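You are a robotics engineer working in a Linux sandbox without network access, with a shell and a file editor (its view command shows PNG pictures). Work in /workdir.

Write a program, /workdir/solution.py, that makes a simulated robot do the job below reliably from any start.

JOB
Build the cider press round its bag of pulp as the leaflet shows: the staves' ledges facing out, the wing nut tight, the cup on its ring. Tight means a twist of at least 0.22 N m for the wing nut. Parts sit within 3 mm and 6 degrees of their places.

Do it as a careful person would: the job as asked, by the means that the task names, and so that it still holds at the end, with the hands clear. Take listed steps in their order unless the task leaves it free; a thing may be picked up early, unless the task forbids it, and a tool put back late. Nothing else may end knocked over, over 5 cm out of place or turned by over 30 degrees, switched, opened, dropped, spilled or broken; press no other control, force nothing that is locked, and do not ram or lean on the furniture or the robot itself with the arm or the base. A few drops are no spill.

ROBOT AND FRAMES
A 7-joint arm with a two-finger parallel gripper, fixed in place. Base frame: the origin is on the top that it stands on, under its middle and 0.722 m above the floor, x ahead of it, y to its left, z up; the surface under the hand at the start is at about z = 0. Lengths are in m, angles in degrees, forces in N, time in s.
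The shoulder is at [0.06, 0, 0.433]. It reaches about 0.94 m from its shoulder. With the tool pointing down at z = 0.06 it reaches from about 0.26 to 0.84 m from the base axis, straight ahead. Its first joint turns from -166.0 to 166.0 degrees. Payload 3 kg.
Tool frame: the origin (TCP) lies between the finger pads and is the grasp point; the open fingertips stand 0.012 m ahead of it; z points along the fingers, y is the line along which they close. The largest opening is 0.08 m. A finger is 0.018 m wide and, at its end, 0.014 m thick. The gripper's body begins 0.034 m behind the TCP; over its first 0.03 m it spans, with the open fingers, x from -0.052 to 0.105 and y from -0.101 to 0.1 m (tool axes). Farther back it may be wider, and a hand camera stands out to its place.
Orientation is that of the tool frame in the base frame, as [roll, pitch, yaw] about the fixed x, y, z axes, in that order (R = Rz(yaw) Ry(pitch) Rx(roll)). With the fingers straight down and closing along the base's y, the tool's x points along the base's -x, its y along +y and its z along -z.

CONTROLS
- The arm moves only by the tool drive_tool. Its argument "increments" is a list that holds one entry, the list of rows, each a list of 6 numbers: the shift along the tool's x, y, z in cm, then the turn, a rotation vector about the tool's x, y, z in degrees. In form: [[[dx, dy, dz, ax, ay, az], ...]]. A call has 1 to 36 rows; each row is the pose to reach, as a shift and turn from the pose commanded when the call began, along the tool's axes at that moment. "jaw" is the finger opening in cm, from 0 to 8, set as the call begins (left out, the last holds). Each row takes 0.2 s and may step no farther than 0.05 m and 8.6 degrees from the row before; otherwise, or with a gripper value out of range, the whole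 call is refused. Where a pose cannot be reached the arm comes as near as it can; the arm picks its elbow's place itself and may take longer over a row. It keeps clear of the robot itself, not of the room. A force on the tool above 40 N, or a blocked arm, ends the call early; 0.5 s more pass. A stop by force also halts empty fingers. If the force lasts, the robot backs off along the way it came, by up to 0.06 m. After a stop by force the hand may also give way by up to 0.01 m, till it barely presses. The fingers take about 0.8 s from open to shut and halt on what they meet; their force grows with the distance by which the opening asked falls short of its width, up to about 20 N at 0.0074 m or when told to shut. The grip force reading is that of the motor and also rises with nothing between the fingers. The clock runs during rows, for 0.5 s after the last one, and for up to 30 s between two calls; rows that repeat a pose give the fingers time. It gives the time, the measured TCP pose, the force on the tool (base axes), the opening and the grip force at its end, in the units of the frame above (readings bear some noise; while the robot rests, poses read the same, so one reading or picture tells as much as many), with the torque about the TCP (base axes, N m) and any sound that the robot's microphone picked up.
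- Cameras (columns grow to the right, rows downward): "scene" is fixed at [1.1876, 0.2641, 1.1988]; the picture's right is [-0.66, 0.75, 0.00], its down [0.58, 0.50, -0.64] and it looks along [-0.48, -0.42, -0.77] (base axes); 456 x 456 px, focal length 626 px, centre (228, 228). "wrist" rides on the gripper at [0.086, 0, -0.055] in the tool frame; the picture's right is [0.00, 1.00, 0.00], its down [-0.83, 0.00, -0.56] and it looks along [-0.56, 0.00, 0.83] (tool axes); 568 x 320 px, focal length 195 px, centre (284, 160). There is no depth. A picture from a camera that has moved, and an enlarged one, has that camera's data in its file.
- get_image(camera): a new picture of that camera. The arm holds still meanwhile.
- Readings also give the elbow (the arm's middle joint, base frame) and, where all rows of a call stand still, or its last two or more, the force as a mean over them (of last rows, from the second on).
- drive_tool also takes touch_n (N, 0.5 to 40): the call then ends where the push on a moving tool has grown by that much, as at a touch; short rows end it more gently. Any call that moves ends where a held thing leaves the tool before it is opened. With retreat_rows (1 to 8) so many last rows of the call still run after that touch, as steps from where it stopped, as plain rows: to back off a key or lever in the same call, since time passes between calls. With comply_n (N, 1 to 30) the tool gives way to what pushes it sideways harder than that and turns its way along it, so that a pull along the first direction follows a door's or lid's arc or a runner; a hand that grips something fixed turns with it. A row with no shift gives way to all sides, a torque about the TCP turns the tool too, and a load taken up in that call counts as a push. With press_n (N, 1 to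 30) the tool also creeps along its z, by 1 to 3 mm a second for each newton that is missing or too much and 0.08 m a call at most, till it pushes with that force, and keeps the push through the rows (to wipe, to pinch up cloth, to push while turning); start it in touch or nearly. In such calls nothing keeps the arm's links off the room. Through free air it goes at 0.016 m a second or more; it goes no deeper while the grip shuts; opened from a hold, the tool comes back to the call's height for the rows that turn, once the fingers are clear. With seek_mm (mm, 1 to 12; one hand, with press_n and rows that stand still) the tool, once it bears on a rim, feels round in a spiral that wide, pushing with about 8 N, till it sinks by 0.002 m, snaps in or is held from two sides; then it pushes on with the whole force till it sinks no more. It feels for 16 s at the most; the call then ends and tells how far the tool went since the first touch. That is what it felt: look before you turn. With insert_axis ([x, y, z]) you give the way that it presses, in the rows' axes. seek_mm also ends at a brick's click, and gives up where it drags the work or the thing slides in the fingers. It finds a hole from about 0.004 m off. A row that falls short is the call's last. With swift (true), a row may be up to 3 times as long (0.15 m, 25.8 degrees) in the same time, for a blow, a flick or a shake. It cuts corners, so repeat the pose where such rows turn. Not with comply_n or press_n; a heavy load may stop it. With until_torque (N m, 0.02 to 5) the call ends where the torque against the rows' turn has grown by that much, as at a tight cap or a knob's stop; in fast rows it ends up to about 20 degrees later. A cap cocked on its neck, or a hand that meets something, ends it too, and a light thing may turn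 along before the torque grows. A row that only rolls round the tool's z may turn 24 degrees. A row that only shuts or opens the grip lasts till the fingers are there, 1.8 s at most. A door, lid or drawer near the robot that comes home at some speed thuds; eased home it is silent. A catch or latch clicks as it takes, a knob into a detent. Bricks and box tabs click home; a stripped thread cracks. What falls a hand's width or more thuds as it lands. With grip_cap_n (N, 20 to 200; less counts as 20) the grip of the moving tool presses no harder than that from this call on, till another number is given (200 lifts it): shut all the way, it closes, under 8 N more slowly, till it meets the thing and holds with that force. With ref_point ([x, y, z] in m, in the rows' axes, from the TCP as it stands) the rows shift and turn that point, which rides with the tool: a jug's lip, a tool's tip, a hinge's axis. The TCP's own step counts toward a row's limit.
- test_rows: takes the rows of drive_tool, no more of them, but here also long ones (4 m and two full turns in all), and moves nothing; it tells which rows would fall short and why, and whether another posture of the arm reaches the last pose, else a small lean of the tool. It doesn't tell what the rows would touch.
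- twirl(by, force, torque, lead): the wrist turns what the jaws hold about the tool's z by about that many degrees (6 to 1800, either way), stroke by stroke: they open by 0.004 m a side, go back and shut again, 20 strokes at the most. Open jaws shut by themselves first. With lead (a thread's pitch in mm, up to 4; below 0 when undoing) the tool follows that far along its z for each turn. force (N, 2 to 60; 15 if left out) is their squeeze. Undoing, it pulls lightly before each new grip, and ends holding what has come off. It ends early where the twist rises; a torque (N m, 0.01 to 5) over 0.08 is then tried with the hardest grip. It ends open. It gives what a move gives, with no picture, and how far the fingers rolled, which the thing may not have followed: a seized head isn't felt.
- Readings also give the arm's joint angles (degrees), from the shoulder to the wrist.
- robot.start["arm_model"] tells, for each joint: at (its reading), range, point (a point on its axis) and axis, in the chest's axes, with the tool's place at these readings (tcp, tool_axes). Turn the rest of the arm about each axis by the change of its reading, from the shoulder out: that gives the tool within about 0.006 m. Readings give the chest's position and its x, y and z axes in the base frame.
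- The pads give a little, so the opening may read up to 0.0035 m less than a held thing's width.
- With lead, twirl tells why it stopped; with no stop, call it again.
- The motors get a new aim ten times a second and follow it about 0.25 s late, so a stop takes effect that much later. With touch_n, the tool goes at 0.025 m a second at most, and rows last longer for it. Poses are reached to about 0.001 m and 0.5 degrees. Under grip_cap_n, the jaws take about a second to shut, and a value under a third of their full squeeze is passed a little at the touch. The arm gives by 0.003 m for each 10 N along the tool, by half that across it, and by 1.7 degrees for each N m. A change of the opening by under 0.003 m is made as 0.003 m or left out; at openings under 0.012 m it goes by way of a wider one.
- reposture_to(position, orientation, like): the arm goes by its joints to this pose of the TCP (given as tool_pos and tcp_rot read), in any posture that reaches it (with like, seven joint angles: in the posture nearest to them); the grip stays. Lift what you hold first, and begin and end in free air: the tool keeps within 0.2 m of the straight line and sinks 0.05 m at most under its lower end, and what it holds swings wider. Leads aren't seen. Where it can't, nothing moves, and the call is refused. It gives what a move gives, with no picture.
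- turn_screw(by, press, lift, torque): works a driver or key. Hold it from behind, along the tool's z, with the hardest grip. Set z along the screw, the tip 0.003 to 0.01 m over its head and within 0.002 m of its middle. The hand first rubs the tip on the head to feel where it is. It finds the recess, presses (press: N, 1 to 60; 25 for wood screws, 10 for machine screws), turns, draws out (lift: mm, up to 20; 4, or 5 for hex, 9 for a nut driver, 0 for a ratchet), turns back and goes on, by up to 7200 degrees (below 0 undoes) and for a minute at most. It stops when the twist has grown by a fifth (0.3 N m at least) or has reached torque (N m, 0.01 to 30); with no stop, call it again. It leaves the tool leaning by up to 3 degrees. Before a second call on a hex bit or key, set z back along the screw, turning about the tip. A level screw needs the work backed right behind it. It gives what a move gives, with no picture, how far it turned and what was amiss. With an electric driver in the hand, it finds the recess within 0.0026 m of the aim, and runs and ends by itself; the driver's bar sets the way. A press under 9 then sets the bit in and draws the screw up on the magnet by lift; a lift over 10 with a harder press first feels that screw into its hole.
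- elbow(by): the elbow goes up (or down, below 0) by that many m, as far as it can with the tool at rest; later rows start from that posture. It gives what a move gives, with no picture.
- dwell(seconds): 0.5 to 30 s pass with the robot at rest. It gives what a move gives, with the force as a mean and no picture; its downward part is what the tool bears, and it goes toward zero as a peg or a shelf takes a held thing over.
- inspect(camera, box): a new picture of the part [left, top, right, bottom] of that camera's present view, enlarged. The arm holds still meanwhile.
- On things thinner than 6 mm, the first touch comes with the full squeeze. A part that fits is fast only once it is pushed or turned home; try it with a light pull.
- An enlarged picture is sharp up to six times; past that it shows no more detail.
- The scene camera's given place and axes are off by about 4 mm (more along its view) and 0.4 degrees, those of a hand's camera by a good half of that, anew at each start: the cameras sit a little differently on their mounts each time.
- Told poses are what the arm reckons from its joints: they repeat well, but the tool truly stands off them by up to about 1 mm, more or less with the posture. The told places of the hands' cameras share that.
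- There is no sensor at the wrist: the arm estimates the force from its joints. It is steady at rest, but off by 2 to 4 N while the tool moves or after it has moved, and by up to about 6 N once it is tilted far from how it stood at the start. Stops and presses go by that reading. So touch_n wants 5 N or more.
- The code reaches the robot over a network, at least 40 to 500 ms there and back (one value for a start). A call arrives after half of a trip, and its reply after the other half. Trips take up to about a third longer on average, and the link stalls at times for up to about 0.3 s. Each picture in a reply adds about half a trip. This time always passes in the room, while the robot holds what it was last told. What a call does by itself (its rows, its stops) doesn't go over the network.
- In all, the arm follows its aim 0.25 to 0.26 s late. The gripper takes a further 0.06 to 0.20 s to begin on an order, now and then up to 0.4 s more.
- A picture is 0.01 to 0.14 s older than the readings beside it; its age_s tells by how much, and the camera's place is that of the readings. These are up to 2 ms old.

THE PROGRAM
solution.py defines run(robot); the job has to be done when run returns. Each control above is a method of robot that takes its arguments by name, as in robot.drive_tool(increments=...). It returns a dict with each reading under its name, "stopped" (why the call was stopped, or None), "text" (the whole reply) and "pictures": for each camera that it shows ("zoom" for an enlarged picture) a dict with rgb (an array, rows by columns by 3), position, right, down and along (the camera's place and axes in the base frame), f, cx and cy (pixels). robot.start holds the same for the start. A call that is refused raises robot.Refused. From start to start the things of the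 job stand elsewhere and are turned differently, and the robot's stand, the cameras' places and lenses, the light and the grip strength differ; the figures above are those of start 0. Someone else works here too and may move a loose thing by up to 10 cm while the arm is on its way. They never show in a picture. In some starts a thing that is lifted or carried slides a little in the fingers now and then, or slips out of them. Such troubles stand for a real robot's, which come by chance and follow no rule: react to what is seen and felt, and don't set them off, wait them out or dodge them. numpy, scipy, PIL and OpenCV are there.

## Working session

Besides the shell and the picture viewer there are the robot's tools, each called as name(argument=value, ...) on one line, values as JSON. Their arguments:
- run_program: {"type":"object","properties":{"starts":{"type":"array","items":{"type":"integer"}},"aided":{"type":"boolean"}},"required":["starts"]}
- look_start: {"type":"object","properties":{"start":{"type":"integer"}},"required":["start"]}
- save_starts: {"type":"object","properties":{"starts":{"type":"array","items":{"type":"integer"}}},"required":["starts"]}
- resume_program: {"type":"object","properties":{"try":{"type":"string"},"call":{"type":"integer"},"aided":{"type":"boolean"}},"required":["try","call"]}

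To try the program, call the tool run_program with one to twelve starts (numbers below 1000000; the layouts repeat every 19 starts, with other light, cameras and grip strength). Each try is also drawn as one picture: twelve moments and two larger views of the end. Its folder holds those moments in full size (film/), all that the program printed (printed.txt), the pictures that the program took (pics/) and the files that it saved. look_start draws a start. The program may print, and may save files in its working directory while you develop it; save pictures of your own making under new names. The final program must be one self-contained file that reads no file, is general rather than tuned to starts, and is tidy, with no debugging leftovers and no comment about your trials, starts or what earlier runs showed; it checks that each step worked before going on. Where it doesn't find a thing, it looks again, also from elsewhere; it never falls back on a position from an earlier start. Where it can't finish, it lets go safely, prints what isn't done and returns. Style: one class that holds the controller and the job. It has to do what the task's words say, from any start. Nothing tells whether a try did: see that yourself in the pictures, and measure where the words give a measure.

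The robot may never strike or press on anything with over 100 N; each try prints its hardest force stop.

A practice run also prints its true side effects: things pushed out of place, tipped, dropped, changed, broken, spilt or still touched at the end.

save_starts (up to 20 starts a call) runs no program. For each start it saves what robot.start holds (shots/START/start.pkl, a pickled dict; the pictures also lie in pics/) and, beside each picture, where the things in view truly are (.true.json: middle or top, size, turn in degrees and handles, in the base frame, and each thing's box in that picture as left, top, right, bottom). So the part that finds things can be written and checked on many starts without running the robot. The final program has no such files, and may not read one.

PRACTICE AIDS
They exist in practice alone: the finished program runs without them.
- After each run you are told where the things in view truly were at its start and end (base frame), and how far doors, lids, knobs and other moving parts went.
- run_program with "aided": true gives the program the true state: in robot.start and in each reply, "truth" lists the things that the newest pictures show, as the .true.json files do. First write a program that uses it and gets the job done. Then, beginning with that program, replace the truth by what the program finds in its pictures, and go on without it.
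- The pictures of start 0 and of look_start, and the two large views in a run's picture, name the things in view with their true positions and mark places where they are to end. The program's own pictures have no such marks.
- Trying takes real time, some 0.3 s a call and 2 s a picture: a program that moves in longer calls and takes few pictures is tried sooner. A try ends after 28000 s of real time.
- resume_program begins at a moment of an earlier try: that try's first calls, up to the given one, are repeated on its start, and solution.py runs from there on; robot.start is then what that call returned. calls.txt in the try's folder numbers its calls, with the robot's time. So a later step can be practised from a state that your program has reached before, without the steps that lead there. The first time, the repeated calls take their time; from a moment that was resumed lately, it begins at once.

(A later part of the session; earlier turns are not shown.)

```bash
cd /workdir; export OMP_NUM_THREADS=1 OPENBLAS_NUM_THREADS=1; timeout 550 python3 dev/t_slide.py 041_start108 041_start101; sed -n 1,112p dev/p4b_grips.py
```

```text
041_start108 [296. 295.] -2 none park seat 4.1 | none park seat 5.5 10s
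041_start101 [300. 423.] -91 1.8+0.8 op 60 room 9.2 park seat 3.1 | 1.8+0.8 op 60 room 9.2 park seat 3.6 14s


# ---------------------------------------------------------------- grips and places, in mm

PAD_POINTS = np.array([(x, 0, z) for x in np.arange(-7.5, 8) for z in np.arange(-6, 11.5)])
ALL_ROUND, FROM_ABOVE = range(-180, 180, 10), range(-60, 61, 10)
ROUND = ("disc", "cup")


def pinches(frame, width, faces, xs, zs, tilts, final=()):
    """Grips that close along the frame's y on faces (x0, x1, z0, z1), with the TCP at each x and z.

    The hand leans by the tilt toward the frame's x. Only at the final tilts may it put a part in its seat.
    """
    grips, faces = [], np.array(faces)[:, None]
    frame = pose(frame[:3, 3] * MM, frame[:3, :3])
    for tilt, roll in product(tilts, (0, 180)):
        axes = turn(Y, tilt) @ turn(X, 180) @ turn(Z, roll)
        for x, z in product(xs, zs):
            pad = (carry(axes, PAD_POINTS) + (x, 0, z))[:, [0, 2]]
            contact = pad[((pad >= faces[..., [0, 2]]) & (pad < faces[..., [1, 3]])).all(2).any(0)]
            firmness = np.linalg.norm(contact.std(0)) if len(contact) > 5 else 0
            if firmness > 2 and len(contact) > 7 * min(np.ptp(faces[0, 0, :2]), 7):
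                grips.append(Record(pose=frame @ shift(x * MM, 0, z * MM) @ axes, width=width * MM,
                                    contact=carry(frame, MM * np.insert(contact.mean(0), 1, 0)),
                                    final=tilt in final, clear=None, cost=(7 / firmness) ** 2 / (1 + (width > 45))))
    return grips


def round_pinches(width, height, zs, yaws, final=()):
    return [grip for yaw in yaws for grip in pinches(turn(Z, yaw), width, [(-0.5, 0.5, 0, height)], [0], zs, FROM_ABOVE, final)]


@lru_cache(maxsize=None)
def grips_for(name):
    """All grips on a part, the firmest and best balanced first."""
    if name == "stave":
        side, back = [(-6.5, 6.5, 0, 83), (-6.5, 1.7, 83, 103)], [(-15.9, 15.9, 0, 83)]
        grips = [*pinches(np.eye(4), 31.8, side, (-2, 1.5, 7), (90, 97), FROM_ABOVE, range(0, 51)),
                 *pinches(np.eye(4), 31.8, side, (8.5, 10, 11.5), (72, 78), range(0, 61, 10), range(0, 51)),
                 *pinches(np.eye(4), 31.8, side, (-9.5, -7, 0, 7, 9.5), (70, 50, 25), ALL_ROUND, range(0, 51)),
                 *pinches(np.eye(4), 31.8, side, (-13, -11.5, 11.5, 13), [48], ALL_ROUND),
                 *pinches(shift(-2.4) @ turn(Z, 90), 8.2, [(-15.9, 15.9, 83, 101)], (-8, 0, 8), (97, 101), ALL_ROUND),
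                 *pinches(turn(Z, 90), 13, back, (-10, 0, 10), (70, 50, 25), ALL_ROUND)]
    elif name == "hoop":
        grips = [*[grip for yaw in (0, 180) for grip in
                   pinches(turn(Z, yaw), 14, [(68.5, 90, 0, 16)], (80, 83), (14, 17), FROM_ABOVE, range(-30, 31))],
                 *[grip for yaw in (30, 60, 90, 120, 150) for side in (0, 180) for grip in
                   pinches(turn(Z, yaw + side) @ shift(66.9) @ turn(Z, 90), 5.0, [(-9, 9, 0, 16)], [0], (14, 17), (-20, 0, 20))]]
    elif name == "half plate":
        rib, across = [(-35.5, 35.5, 11, 28)], shift(26) @ turn(Z, 90)
        grips = [*pinches(across, 14, rib, (-22, -20, 20, 22), (30, 31.5, 33, 34.5), FROM_ABOVE, FROM_ABOVE),
                 *pinches(across, 14, rib, (-28, 0, 28), (25, 28), FROM_ABOVE),
                 *pinches(shift(26), 71, [(-7, 7, 11, 28)], [0], (27, 30), FROM_ABOVE),
                 *pinches(shift(26), 71, [(-7, 7, 11, 28)], (-13, -11, 8, 11), (21.5, 24), (-90, -80, 70, 80, 90)),
                 *pinches(shift(29.1) @ turn(Z, 90), 44.2, [(-3, 3, 0, 11)], [0], (-4, -1), range(120, 241, 10))]
    elif name == "block":
        grips = pinches(np.eye(4), 20, [(-43, 43, 0, 20)], (-34, -26, -20, 0, 20, 26, 34), (15, 18, 21), FROM_ABOVE, FROM_ABOVE)
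    elif name == "disc":
        grips = round_pinches(56, 12, (13.5, 15, 16.5), range(0, 180, 20), range(-40, 41))
    elif name == "cup":
        grips = [*round_pinches(52, 36, (26, 32, 38), range(0, 180, 20), FROM_ABOVE),
                 *pinches(np.eye(4), 50.5, [(-0.5, 0.5, 0, 33)], [0], (10, 20), range(80, 281, 10))]
        for yaw, tilt in product(range(0, 360, 20), range(-25, 26, 5)):
            wall = turn(Z, yaw) @ shift(23.5) @ turn(Z, 90)
            for grip in pinches(wall, 5.6, [(-9, 9, 0, 36)], [tilt / 8], [37], [tilt], [tilt]):
                grips.append(grip)
                grip.cost, grip.clear = grip.cost + 4, True
    else:
        grips = [*round_pinches(30, 26, [20], [0], [0]), *round_pinches(30, 26, [16], [0]), *round_pinches(30, 26, (16, 20), (-25, 25)),
                 *pinches(turn(Z, 90), 30, [(-0.5, 0.5, 0, 10)], (-7, 0, 7), (-2, 0.5), range(70, 291, 10))]
    middle = SHAPES[name].core.mean(0)
    for grip in grips:
        grip.cost += np.linalg.norm(grip.contact - middle) / 0.05
    return sorted(grips, key=lambda grip: grip.cost)


@lru_cache(maxsize=None)
def lone_part(name):
    return make_clutter([make_thing(name, np.eye(4))])


def clears_part(name, grip):
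    """Whether the hand can come into that grip without meeting the part itself."""
    if grip.clear is None:
        hand = hand_shape(round(grip.width / MM) + 5, 60)
        grip.clear = clearance(hand, grip.pose, lone_part(name)) > 0.8 * MM
    return grip.clear


def seat(name, yaw, place, symmetry, *ways, end=0):
    """Where a part belongs in the stand's frame, and the ways to where it is let go as offsets from that place."""
    def at(offset):
        return turn(Z, yaw) @ pose(np.add(place, offset) * MM)

    return Record(name=name, pose=at(0), ways=[[at(offset) for offset in [*way, end]] for way in ways],
                  twins=[turn(Z, a) for a in range(0, 360, symmetry)])


LEAFLET = [
    *[seat("stave", yaw, (60.7, 0, 65.5), 360, [(3, 0, 112), (0, 0, 22)], [(22, 0, 45), (0, 0, 22)])
      for yaw in (0, 90, 180, 270, 45, 135, 225, 315)],
    seat("hoop", 0, (0, 0, 148.5), 180, [(0, 0, 90), (0, 0, 28)]),
    *[seat("half plate", yaw, (0, 0, 146.3), 360, [(4.8, 0, 60), (0.1, 0, 29)]) for yaw in (0, 180)],
    *[seat("block", yaw, (0, 18, 173.7), 180, [(0, 5, 55), (0, 2.5, 8)], end=(0, 2.5, 0)) for yaw in (0, 180)],
    seat("disc", 0, (0, 0, 194), 20, [(0, 0, 60), (0, 0, 33)]),
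    seat("wing nut", 0, (0, 0, 216), 30, [(0, 0, 44), (0, 0, 11)]),
    seat("cup", 0, (117, 0, 18.5), 5, *[[far * heading(side) + 70 * Z, near * heading(side) + 3.5 * Z, 3.5 * Z]
                                        for near, far, sides in ((32, 45, (0, -30, 30)), (34, 60, (-55, 55)), (46, 78, (-77, 77)))
                                        for side in sides]),
]
BESIDE_RING = [seat("cup", 0, (117, y, 18.5), 5, [(12, 0, 70), (0, 0, 8)]) for y in (55, -55)]
```

```bash
cd /workdir; export OMP_NUM_THREADS=1 OPENBLAS_NUM_THREADS=1; cat > /tmp/t1.py <<'EOF'
import sys; sys.path.insert(0,'/workdir/dev')
from t_state import *
job=getjob('041_start108',15); cup=next(t for t in job.things if t.name=='cup'); cl=job.clutter(cup); job.caution=1.0
print([(t.name,(t.pose[:3,3]*1e3).round().tolist()) for t in job.things if not t.seat])
home=job.stand.pose@LEAFLET[-1].pose
for g in grips_for('cup'):
    if not g.final or g.width<0.02 or not clears_part('cup',g): continue
    tool=home@g.pose; r=job.hand_room(tool,0.06,cl,70)
    if r>0.0015 and abs(g.pose[2,3]-0.032)<0.007:
        J=job.postures(tool); j=job.reach(cl,tool@shift(z=-0.06),tool)
        print(show(g.pose),'room %.1f'%(r*1e3),len(J),j is not None and j[1].round(), ['%.1f'%(1e3*job.hand_room(job.stand.pose@s.pose@g.pose,0.06,cl,70)) for s in BESIDE_RING])
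EOF
timeout 300 python3 /tmp/t1.py | head -60
```

```text
[('pedestal', [0.0, 0.0, 0.0]), ('mat', [400.0, 338.0, 0.0]), ('stand', [296.0, 295.0, 9.0]), ('cup', [286.0, 5.0, 9.0])]
```

```bash
cd /workdir; export OMP_NUM_THREADS=1 OPENBLAS_NUM_THREADS=1; cat > /tmp/t1.py <<'EOF'
import sys; sys.path.insert(0,'/workdir/dev')
from t_state import *
job=getjob('041_start108',15); cup=next(t for t in job.things if t.name=='cup'); cl=job.clutter(cup); job.caution=1.0
cl2=job.clutter(cup,job.mat); print(show(job.mat.pose),show(job.stand.pose))
home=job.stand.pose@LEAFLET[-1].pose
for g in grips_for('cup'):
    if not g.final or g.width<0.02 or not clears_part('cup',g): continue
    tool=home@g.pose; r=job.hand_room(tool,0.06,cl,70); r2=job.hand_room(tool,0.06,cl2,70)
    if r2>0.003 and abs(g.pose[2,3]-0.032)<0.002:
        print(show(g.pose),'room %.1f %.1f'%(r*1e3,r2*1e3))
EOF
timeout 300 python3 /tmp/t1.py | head -40; ls runs/041_start108/film | head -20
```

```text
[399.6 338.4   0. ][ 0.   0.  90.3] [295.9 295.    9. ][-0.  -0.  -1.5]
[ 0.  0. 32.][-180.   30.  -20.] room -10.1 11.3
[ 0.  0. 32.][180.  30.  20.] room -8.9 11.2
[ 0.  0. 32.][180.  30.   0.] room -8.5 14.6
[ 0.  0. 32.][180.  20.   0.] room -15.0 5.0
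[ 0.  0. 32.][180.  40.   0.] room -14.0 14.1
[ 0.  0. 32.][180.  40.  20.] room -10.3 11.2
[ 0.  0. 32.][-180.   40.  -20.] room -14.6 11.1
[ 0.  0. 32.][180.  50.   0.] room -39.4 5.4
[ 0.  0. 32.][180.  50.  20.] room -34.6 5.4
[ 0.  0. 32.][-180.   50.  -20.] room -35.8 5.4
[ 0.  0. 32.][180. -60. 160.] room -43.1 9.4
[ 0.  0. 32.][ 180.  -60. -160.] room -42.8 9.2
[ 0.  0. 32.][-180.  -60. -180.] room -39.7 12.5
00_0s.png
01_38s.png
02_104s.png
03_196s.png
04_287s.png
05_394s.png
06_606s.png
07_851s.png
08_1107s.png
09_1296s.png
10_1521s.png
11_1769s.png
```

```bash
cd /workdir; sed -n 926,1030p runs/041_start108/log.txt | grep -v "view\|swing off\|round" | cut -c1-170 | head -80
```

```text
== 1585 cup seat [285.8   5.3   9. ][ 0.   0.  93.1] grip [  2.8 -23.4  37. ][180. -10.  10.] [ -30.   40.   11.  144. -148.   -2. -156.] [ 52.  37.  -9. 130.  47.  21.  
  confirm cup [285.    4.6   9. ][ 0.   0.  92.9] moved [0.0011, 0.19] support 0.79 65.57
  confirm cup [285.    4.2   9. ][ 0.   0.  94.8] moved [0.0003, 1.83] support 0.77 127.41
  feel None short [ 0.46 -0.12  0.6 ] force [-0.5  0.4  2.1]
  gripped 0.0046 0.0056 27.0 [-0.4  0.5  4.1]
  held cup change [ -0.94   0.67  -1.9   44.47  36.69 -51.2 ] support [0.46, 0.67, 0.75] 48.89 0.0044
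Setback: the cup slid in the fingers.
  drop seat caution 1.0 room 0.0026 [ 63.  40. -19. 128.  49.  27.  36.]
refused [  -5.5   14.3   -9.4  151.5 -149.5  -22.4 -148.2] [ 38.32  -7.14  11.71 134.56 -66.62  22.7  -60.63] 2
refused [  -5.5   14.3   -9.4  151.5 -149.5  -22.4 -148.2] [  10.93    6.26   -1.48  145.15 -118.42   -5.49 -115.36] 1
refused [   9.3    6.2    0.4  145.1 -119.4   -5.2 -114.5] [ 38.32  -7.14  11.71 134.56 -66.62  22.7  -60.63] 1
refused [   9.3    6.2    0.4  145.1 -119.4   -5.2 -114.5] [ 27.44  -2.14   7.47 138.51 -86.41  12.24 -80.83] 0
  held cup change [  0.02  -0.33   3.75  -5.87 110.03  -7.16] support [0.39, 0.43, 0.81] 49.02 0.0042
Setback: the cup slid in the fingers.
  drop stage caution 1.0 room 0.02 [ 91.  43.   0. 123.   7.  17.  84.]
  held cup change [ 0.34 -0.19  5.16  0.31 13.7  15.69] support [0.34, 0.86] 51.9 0.0038
Setback: the cup slid in the fingers.
  drop stage caution 1.0 room 0.02 [ 90.  46.   1. 115.   0.  22.  84.]
  held cup change [ 0.02 -0.07  0.01  2.36  0.46 -2.15] support [0.85, 0.85] 51.15 0.0038
  feel None short [0.03 0.81 0.09] force [-0.1  0.7  1.5]
  feel stopped in row 7: TOUCH short [0.03 0.31 5.19] force [-0.2  0.6  1.7]
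  confirm cup [ 47.6 537.7   0. ][   0.     0.  -176.7] moved [0.0016, 3.38] support 0.75 69.17
== 1641 cup seat [ 47.6 537.7   0. ][   0.     0.  -176.7] grip [23.5 -1.2 37. ][180. -10.  90.] [ 94.  46.  -0. 115.   1.  29.   0.] [ 52.  37.  -9. 130.  47.  21.  36.]
  confirm cup [ 48.5 536.5   0. ][   0.     0.  -178.2] moved [0.0015, 1.49] support 0.82 65.69
  confirm cup [ 48.6 536.5   0. ][  0.    0.  177.7] moved [0.0001, 4.16] support 0.84 126.88
  feel None short [ 0.24  0.5  -0.6 ] force [-0.2 -0.3  1.7]
  gripped 0.0044 0.0056 27.4 [-0.1  0.1  3.3]
  held cup change [  0.04   2.1    0.08 -39.67  44.24  -8.31] support [0.52, 0.75] 50.62 0.0044
  drop stage caution 1.0 room 0.02 [101.  43.  -0. 124.  -6.  21.  12.]
  held cup change [-0.04  0.   -0.06 -1.53 12.14 -4.48] support [0.79, 0.83] 50.59 0.0044
  feel None short [0.48 1.03 0.38] force [-0.6  0.4  2. ]
  feel stopped in row 9: TOUCH short [0.18 1.03 3.58] force [-0.1  0.   2.8]
  confirm cup [-12.2 496.3   0. ][   0.     0.  -172.6] moved [0.0019, 2.34] support 0.79 68.41
== 1674 cup seat [-12.2 496.3   0. ][   0.     0.  -172.6] grip [22.5  6.9 37. ][180. -10. 110.] [103.  43.  -2. 124.  -4.  23. -12.] [ 52.  37.  -9. 130.  47.  21.  36.]
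  confirm cup [-12.  496.7   0. ][   0.     0.  -175.6] moved [0.0005, 3.01] support 0.79 65.88
  confirm cup [-11.9 496.4   0. ][   0.     0.  -175.6] moved [0.0003, 0.0796] support 0.84 127.8
  feel None short [ 0.55  0.45 -0.4 ] force [-1.1  0.5  2.2]
  gripped 0.0046 0.0056 26.5 [-0.6  0.3  3.4]
  held cup change [ -0.46  -0.    -0.06 -15.21  12.09 -22.65] support [0.77, 0.78] 51.83 0.0046
  drop seat caution 1.0 room 0.0022 [ 59.  39. -15. 129.  52.  24.  36.]
  held cup change [   0.03   -0.82    2.06 -121.34   -3.82  -24.59] support [0.28, 0.47, 0.86] 48.12 0.0042
Setback: the cup slid in the fingers.
  drop stage caution 1.0 room 0.02 [ 90.  43.   1. 124.   6.  16.  84.]
  held cup change [ 0.08  0.08 -0.03  1.43  2.19 -5.65] support [0.86, 0.86] 48.84 0.0042
  feel None short [0.62 0.22 0.02] force [-0.3  0.8  0.7]
  feel stopped in row 6: TOUCH short [0.52 0.52 5.12] force [-1.1  0.4  2.4]
  confirm cup [ 48.8 497.6   0. ][-0.  -0.  72.8] moved [0.0011, 2.07] support 0.73 69.17
== 1714 cup seat [ 48.8 497.6   0. ][-0.  -0.  72.8] grip [ 5.3 22.9 37. ][180. -10. 170.] [ 88.  44.   4. 122.   5.  24.  24.] [ 52.  37.  -9. 130.  47.  21.  36.] 1.0 c
  confirm cup [ 48.8 497.    0. ][-0.   0.  73.4] moved [0.0006, 0.64] support 0.77 65.68
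  confirm cup [ 48.8 496.9   0. ][-0.  -0.  77.3] moved [0.0, 3.86] support 0.83 126.77
  feel None short [1.17 0.52 0.3 ] force [-1.   0.9  1.9]
  gripped 0.0044 0.0056 27.1 [-1.2  0.9  3.5]
  held cup change [ -1.29   0.07  -0.62 -26.75 -15.9  -14.64] support [0.55, 0.78] 48.53 0.0044
  drop seat caution 1.0 room 0.002 [ 59.  38. -15. 129.  51.  24.  36.]
  held cup change [  0.05   0.01  -0.12 -12.55   0.74   0.2 ] support [0.78, 0.75] 49.28 0.0044
  stand moved [ 0.35 -0.76  0.15  0.06 -0.75 -0.69] support 0.72 216.52
  held cup change [ 0.    0.15  0.03  0.55  1.2  -2.69] support [0.74, 0.77] 47.85 0.0044
  stand moved [ 0.16 -0.02  0.33  0.42  0.09  6.89] support 0.72 132.03
  line up [ 0.45 -1.43 -1.14] [ 0.13 -0.01 -0.14]
  held cup change [-0.   -0.06 -0.03 -0.87 -0.03  0.94] support [0.74, 0.78] 48.49 0.0044
  stand moved [ 0.1   0.08  0.02 -0.1   0.09  0.27] support 0.74 133.06
  line up [-0.66  0.11 -0.34] [ 0.17 -0.02 -0.22]
  held cup change [-0.    0.01 -0.    0.08  0.29 -0.47] support [0.74, 0.78] 48.5 0.0044
  stand moved [ 0.01  0.03  0.01  0.14  0.03 -1.01] support 0.73 133.94
  line up [0.24 0.52 0.31] [-0.28 -0.11  0.12]
  feel None short [0.28 0.4  0.24] force [ 0.6  0.2 -0.1]
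  feel stopped in row 8: TOUCH short [ 0.38 -0.4   3.24] force [0.  0.5 2.3]
  seated? [ 0.38 -0.4  -0.76] 0 0
  stand moved [-0.65  0.79 -0.32 -0.59  0.23  1.3 ] support 0.84 125.57
  ring [ 0.98 -0.78  0.36] 0.73 39.78
  in seat [116.8   0.1  18.5][  0.7   0.2 -25. ] [0.8, 0.8] 52.6
```

```bash
cd /workdir; grep -n -B7 -A3 "Setback: no free way" runs/041_start107/log.txt | grep -v "view" | cut -c1-190 | head -50; for s in 101 110; do grep -n -B7 -A4 "did not come down" runs/041_start$s/log.txt | grep -v "view\|round" | cut -c1-190 | head -24; done; sed -n 459,517p runs/041_start108/log.txt | grep -v "view\|round\|swing" | cut -c1-150 | tail -16
```

```text
1:Setback: no free way for the arm.
2-   swing off 3.31 [-11.  -4. -27. 130.  -2.  70.  -5.] [-14.  -4. -24. 130.  -1.  70.  -5.] None
3-   swing off 4.19 [-43.   3. -58. 120.  -3.  89. -32.] [-47.   3. -54. 120.  -3.  89. -32.] None
4-   swing off 3.0 [-116.   12.  -22.  110.    1.   77.  -12.] [-119.   12.  -19.  110.    0.   77.  -12.] None
5-   swing off 3.12 [-108.   35.   21.   79.  -32.   72.  -73.] [-111.   36.   24.   79.  -34.   73.  -72.] None
6-   swing off 4.14 [-124.   10.   29.  115.  -23.   68.  -47.] [-121.   10.   25.  115.  -22.   68.  -48.] None
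7-   swing off 3.53 [-126.  -17.   20.  144.   -7.   67.  -37.] [-122.  -16.   16.  143.   -8.   67.  -36.] None
8-   swing off 6.5 [-47.  -7.   6. 134. -11.  69. -29.] [-54.  -7.  12. 134. -10.  69. -30.] None
9-   swing off 3.07 [ 92.  11.  28. 113.   8.  61.  31.] [ 95.  11.  25. 113.   9.  61.  30.] None
10:Setback: no free way for the arm.
11-   swing off 3.63 [119. -49. -10.  93.  29.  17.  87.] [121. -49. -11.  93.  25.  16.  89.] None
12-refused [119.1 -48.6 -10.5  92.7  29.   16.6  87.3] [116.17 -20.94  -8.69  97.31  26.89  40.02  79.65] 2
13-refused [117.4 -34.9  -9.5  95.1  28.2  28.1  83.5] [116.17 -20.94  -8.69  97.31  26.89  40.02  79.65] 1
--
31-   swing off 3.36 [149. -76.  72. 131.  56. 108. -40.] [148. -79.  72. 131.  57. 111. -42.] None
32-   swing off 4.28 [131. -59.  40. 106.   8.  94. -25.] [126. -62.  40. 106.  12.  95. -28.] None
33-   swing off 3.82 [ 52. -62. -27. 115. -45.  94. -16.] [ 56. -63. -28. 115. -48.  97. -15.] None
34-   swing off 4.26 [ 50. -54. -82. 122. -65.  94. -31.] [ 51. -58. -80. 122. -68.  97. -30.] None
35-   swing off 6.56 [ -20.   -6.  -10.  139.  -23.   33. -125.] [ -27.   -6.   -3.  139.  -22.   33. -126.] None
36-   swing off 4.06 [-55. -47.  66. 143.  33.  84. -39.] [-58. -51.  67. 142.  36.  86. -42.] None
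37-   swing off 3.43 [ 70.   8.  24. 117.  10.  71.  36.] [ 73.   7.  20. 117.  10.  71.  36.] None
38:Setback: no free way for the arm.
39-   swing off 3.94 [111. -48. -10. 107.  10.  82.  18.] [115. -49. -11. 107.   7.  82.  20.] None
40-   swing off 3.03 [118. -47.   1.  74.  19.  65.  54.] [121. -47.   1.  75.  16.  64.  55.] None
41-   swing off 3.03 [142. -22.  23. 146.   6.  61. -13.] [145. -22.  20. 146.   5.  61. -12.] None
733-== 1119 disc DRAG [185.8  33.3   9. ][ 0.   0.  88.9] to [377.  120.8  52.2][-146.5   31.8  -37.5] 0.04 [-63.  67.  43. 146. 141.  -5.  54.] 1.0
734-   swing off 10.99 [ 34.  -1.  28. 133.  -5.  57. -24.] [ 23.  -1.  39. 133.  -5.  57. -24.] None
735-  confirm disc [186.2  32.    9. ][ 0.  0. 90.] moved [0.0013, 1.1] support 0.77 39.08
737-  confirm disc [186.   32.3   9. ][ 0.   0.  89.5] moved [0.0003, 0.53] support 0.84 60.05
739-  feel None short [-0.25  0.85 -0.26] force [0.1 0.  2.5]
740:Setback: the fingers did not come down on a disc as they should.
741-   swing off 4.14 [-80. -14.   6. 159.  16.  81. -17.] [-83. -15.  10. 159.  16.  81. -18.] None
743-disc [0.79] []
744-  search disc 4 [['[185.1  33.2   9. ][ 0.  0. 69.]', 0.79]]
568-## state 12 time 834.6 cpu 97
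569-== 835 block DRAG [436.2 196.6   9. ][ 0.   0.  96.4] to [403.1 170.8  42.4][180.   10.  150.4] 0.05 [ 44.  43. -22. 142. -44. -16.  66.] 1.0
570-  confirm block [435.8 196.1   9. ][ 0.   0.  96.6] moved [0.0007, 0.22] support 0.77 47.24
572-  confirm block [435.6 196.1   9. ][ 0.   0.  96.4] moved [0.0001, 0.18] support 0.88 102.51
574-  feel None short [-0.07 -0.6  -0.58] force [ 0.4 -0.5 -0.3]
575:Setback: the fingers did not come down on a block as they should.
576-block [0.84] []
577-  search block 4 [['[417.4 115.6   9. ][ 0.   0.  96.3]', 0.84]]
  held hoop change [ -2.09  -0.16  -0.13   0.96 -44.12   1.99] support [0.57, 0.65, 0.64, 0.6, 0.57, 0.28, 0.22, 0.31, 0.33, 0.55, 0.35, 0.31] 20.28 0
  stand moved [ 0.23  0.15  0.13 -0.12  0.02 -1.09] support 0.81 202.65
  line up [-1.53 -0.29 -4.19] [ 0.45 -2.72  0.02]
  held hoop change [0.   0.   0.01 1.72 1.37 0.99] support [0.53, 0.52, 0.55, 0.53, 0.57, 0.25, 0.22, 0.24, 0.46, 0.17, 0.48, 0.35] 22.29 0.0137
  stand moved [-0.13 -0.14 -0.25  0.03 -0.02  1.25] support 0.79 197.64
  line up [ 0.51 -0.42  0.02] [-0.32  0.11 -0.09]
  feel stopped in row 31: TOUCH short [0.57 0.44 4.27] force [-1.5  1.2  0.6]
  seated? [ 1.01 -0.04  0.27] 0 0
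  stand moved [-0.1   0.07 -0.33 -0.15 -0.08 -1.56] support 0.81 207.32
  in seat [  2.5  -0.1 151.4][  0.1  -0.3 180. ] [0.82, 0.74] 98.08
Setback: a hoop does not sit as it should.
hoop [] [[0.04, False]]
  search hoop 4 [['[295.7 295.9 156.7][ 0.   0.4 -1.3]', 0.62]]
hoop [] []
  close look hoop 4 [['[296.  296.5 155.9][ -1.6  -0.  178.8]', 0.64]]
## state 9 time 858.6 cpu 287
```

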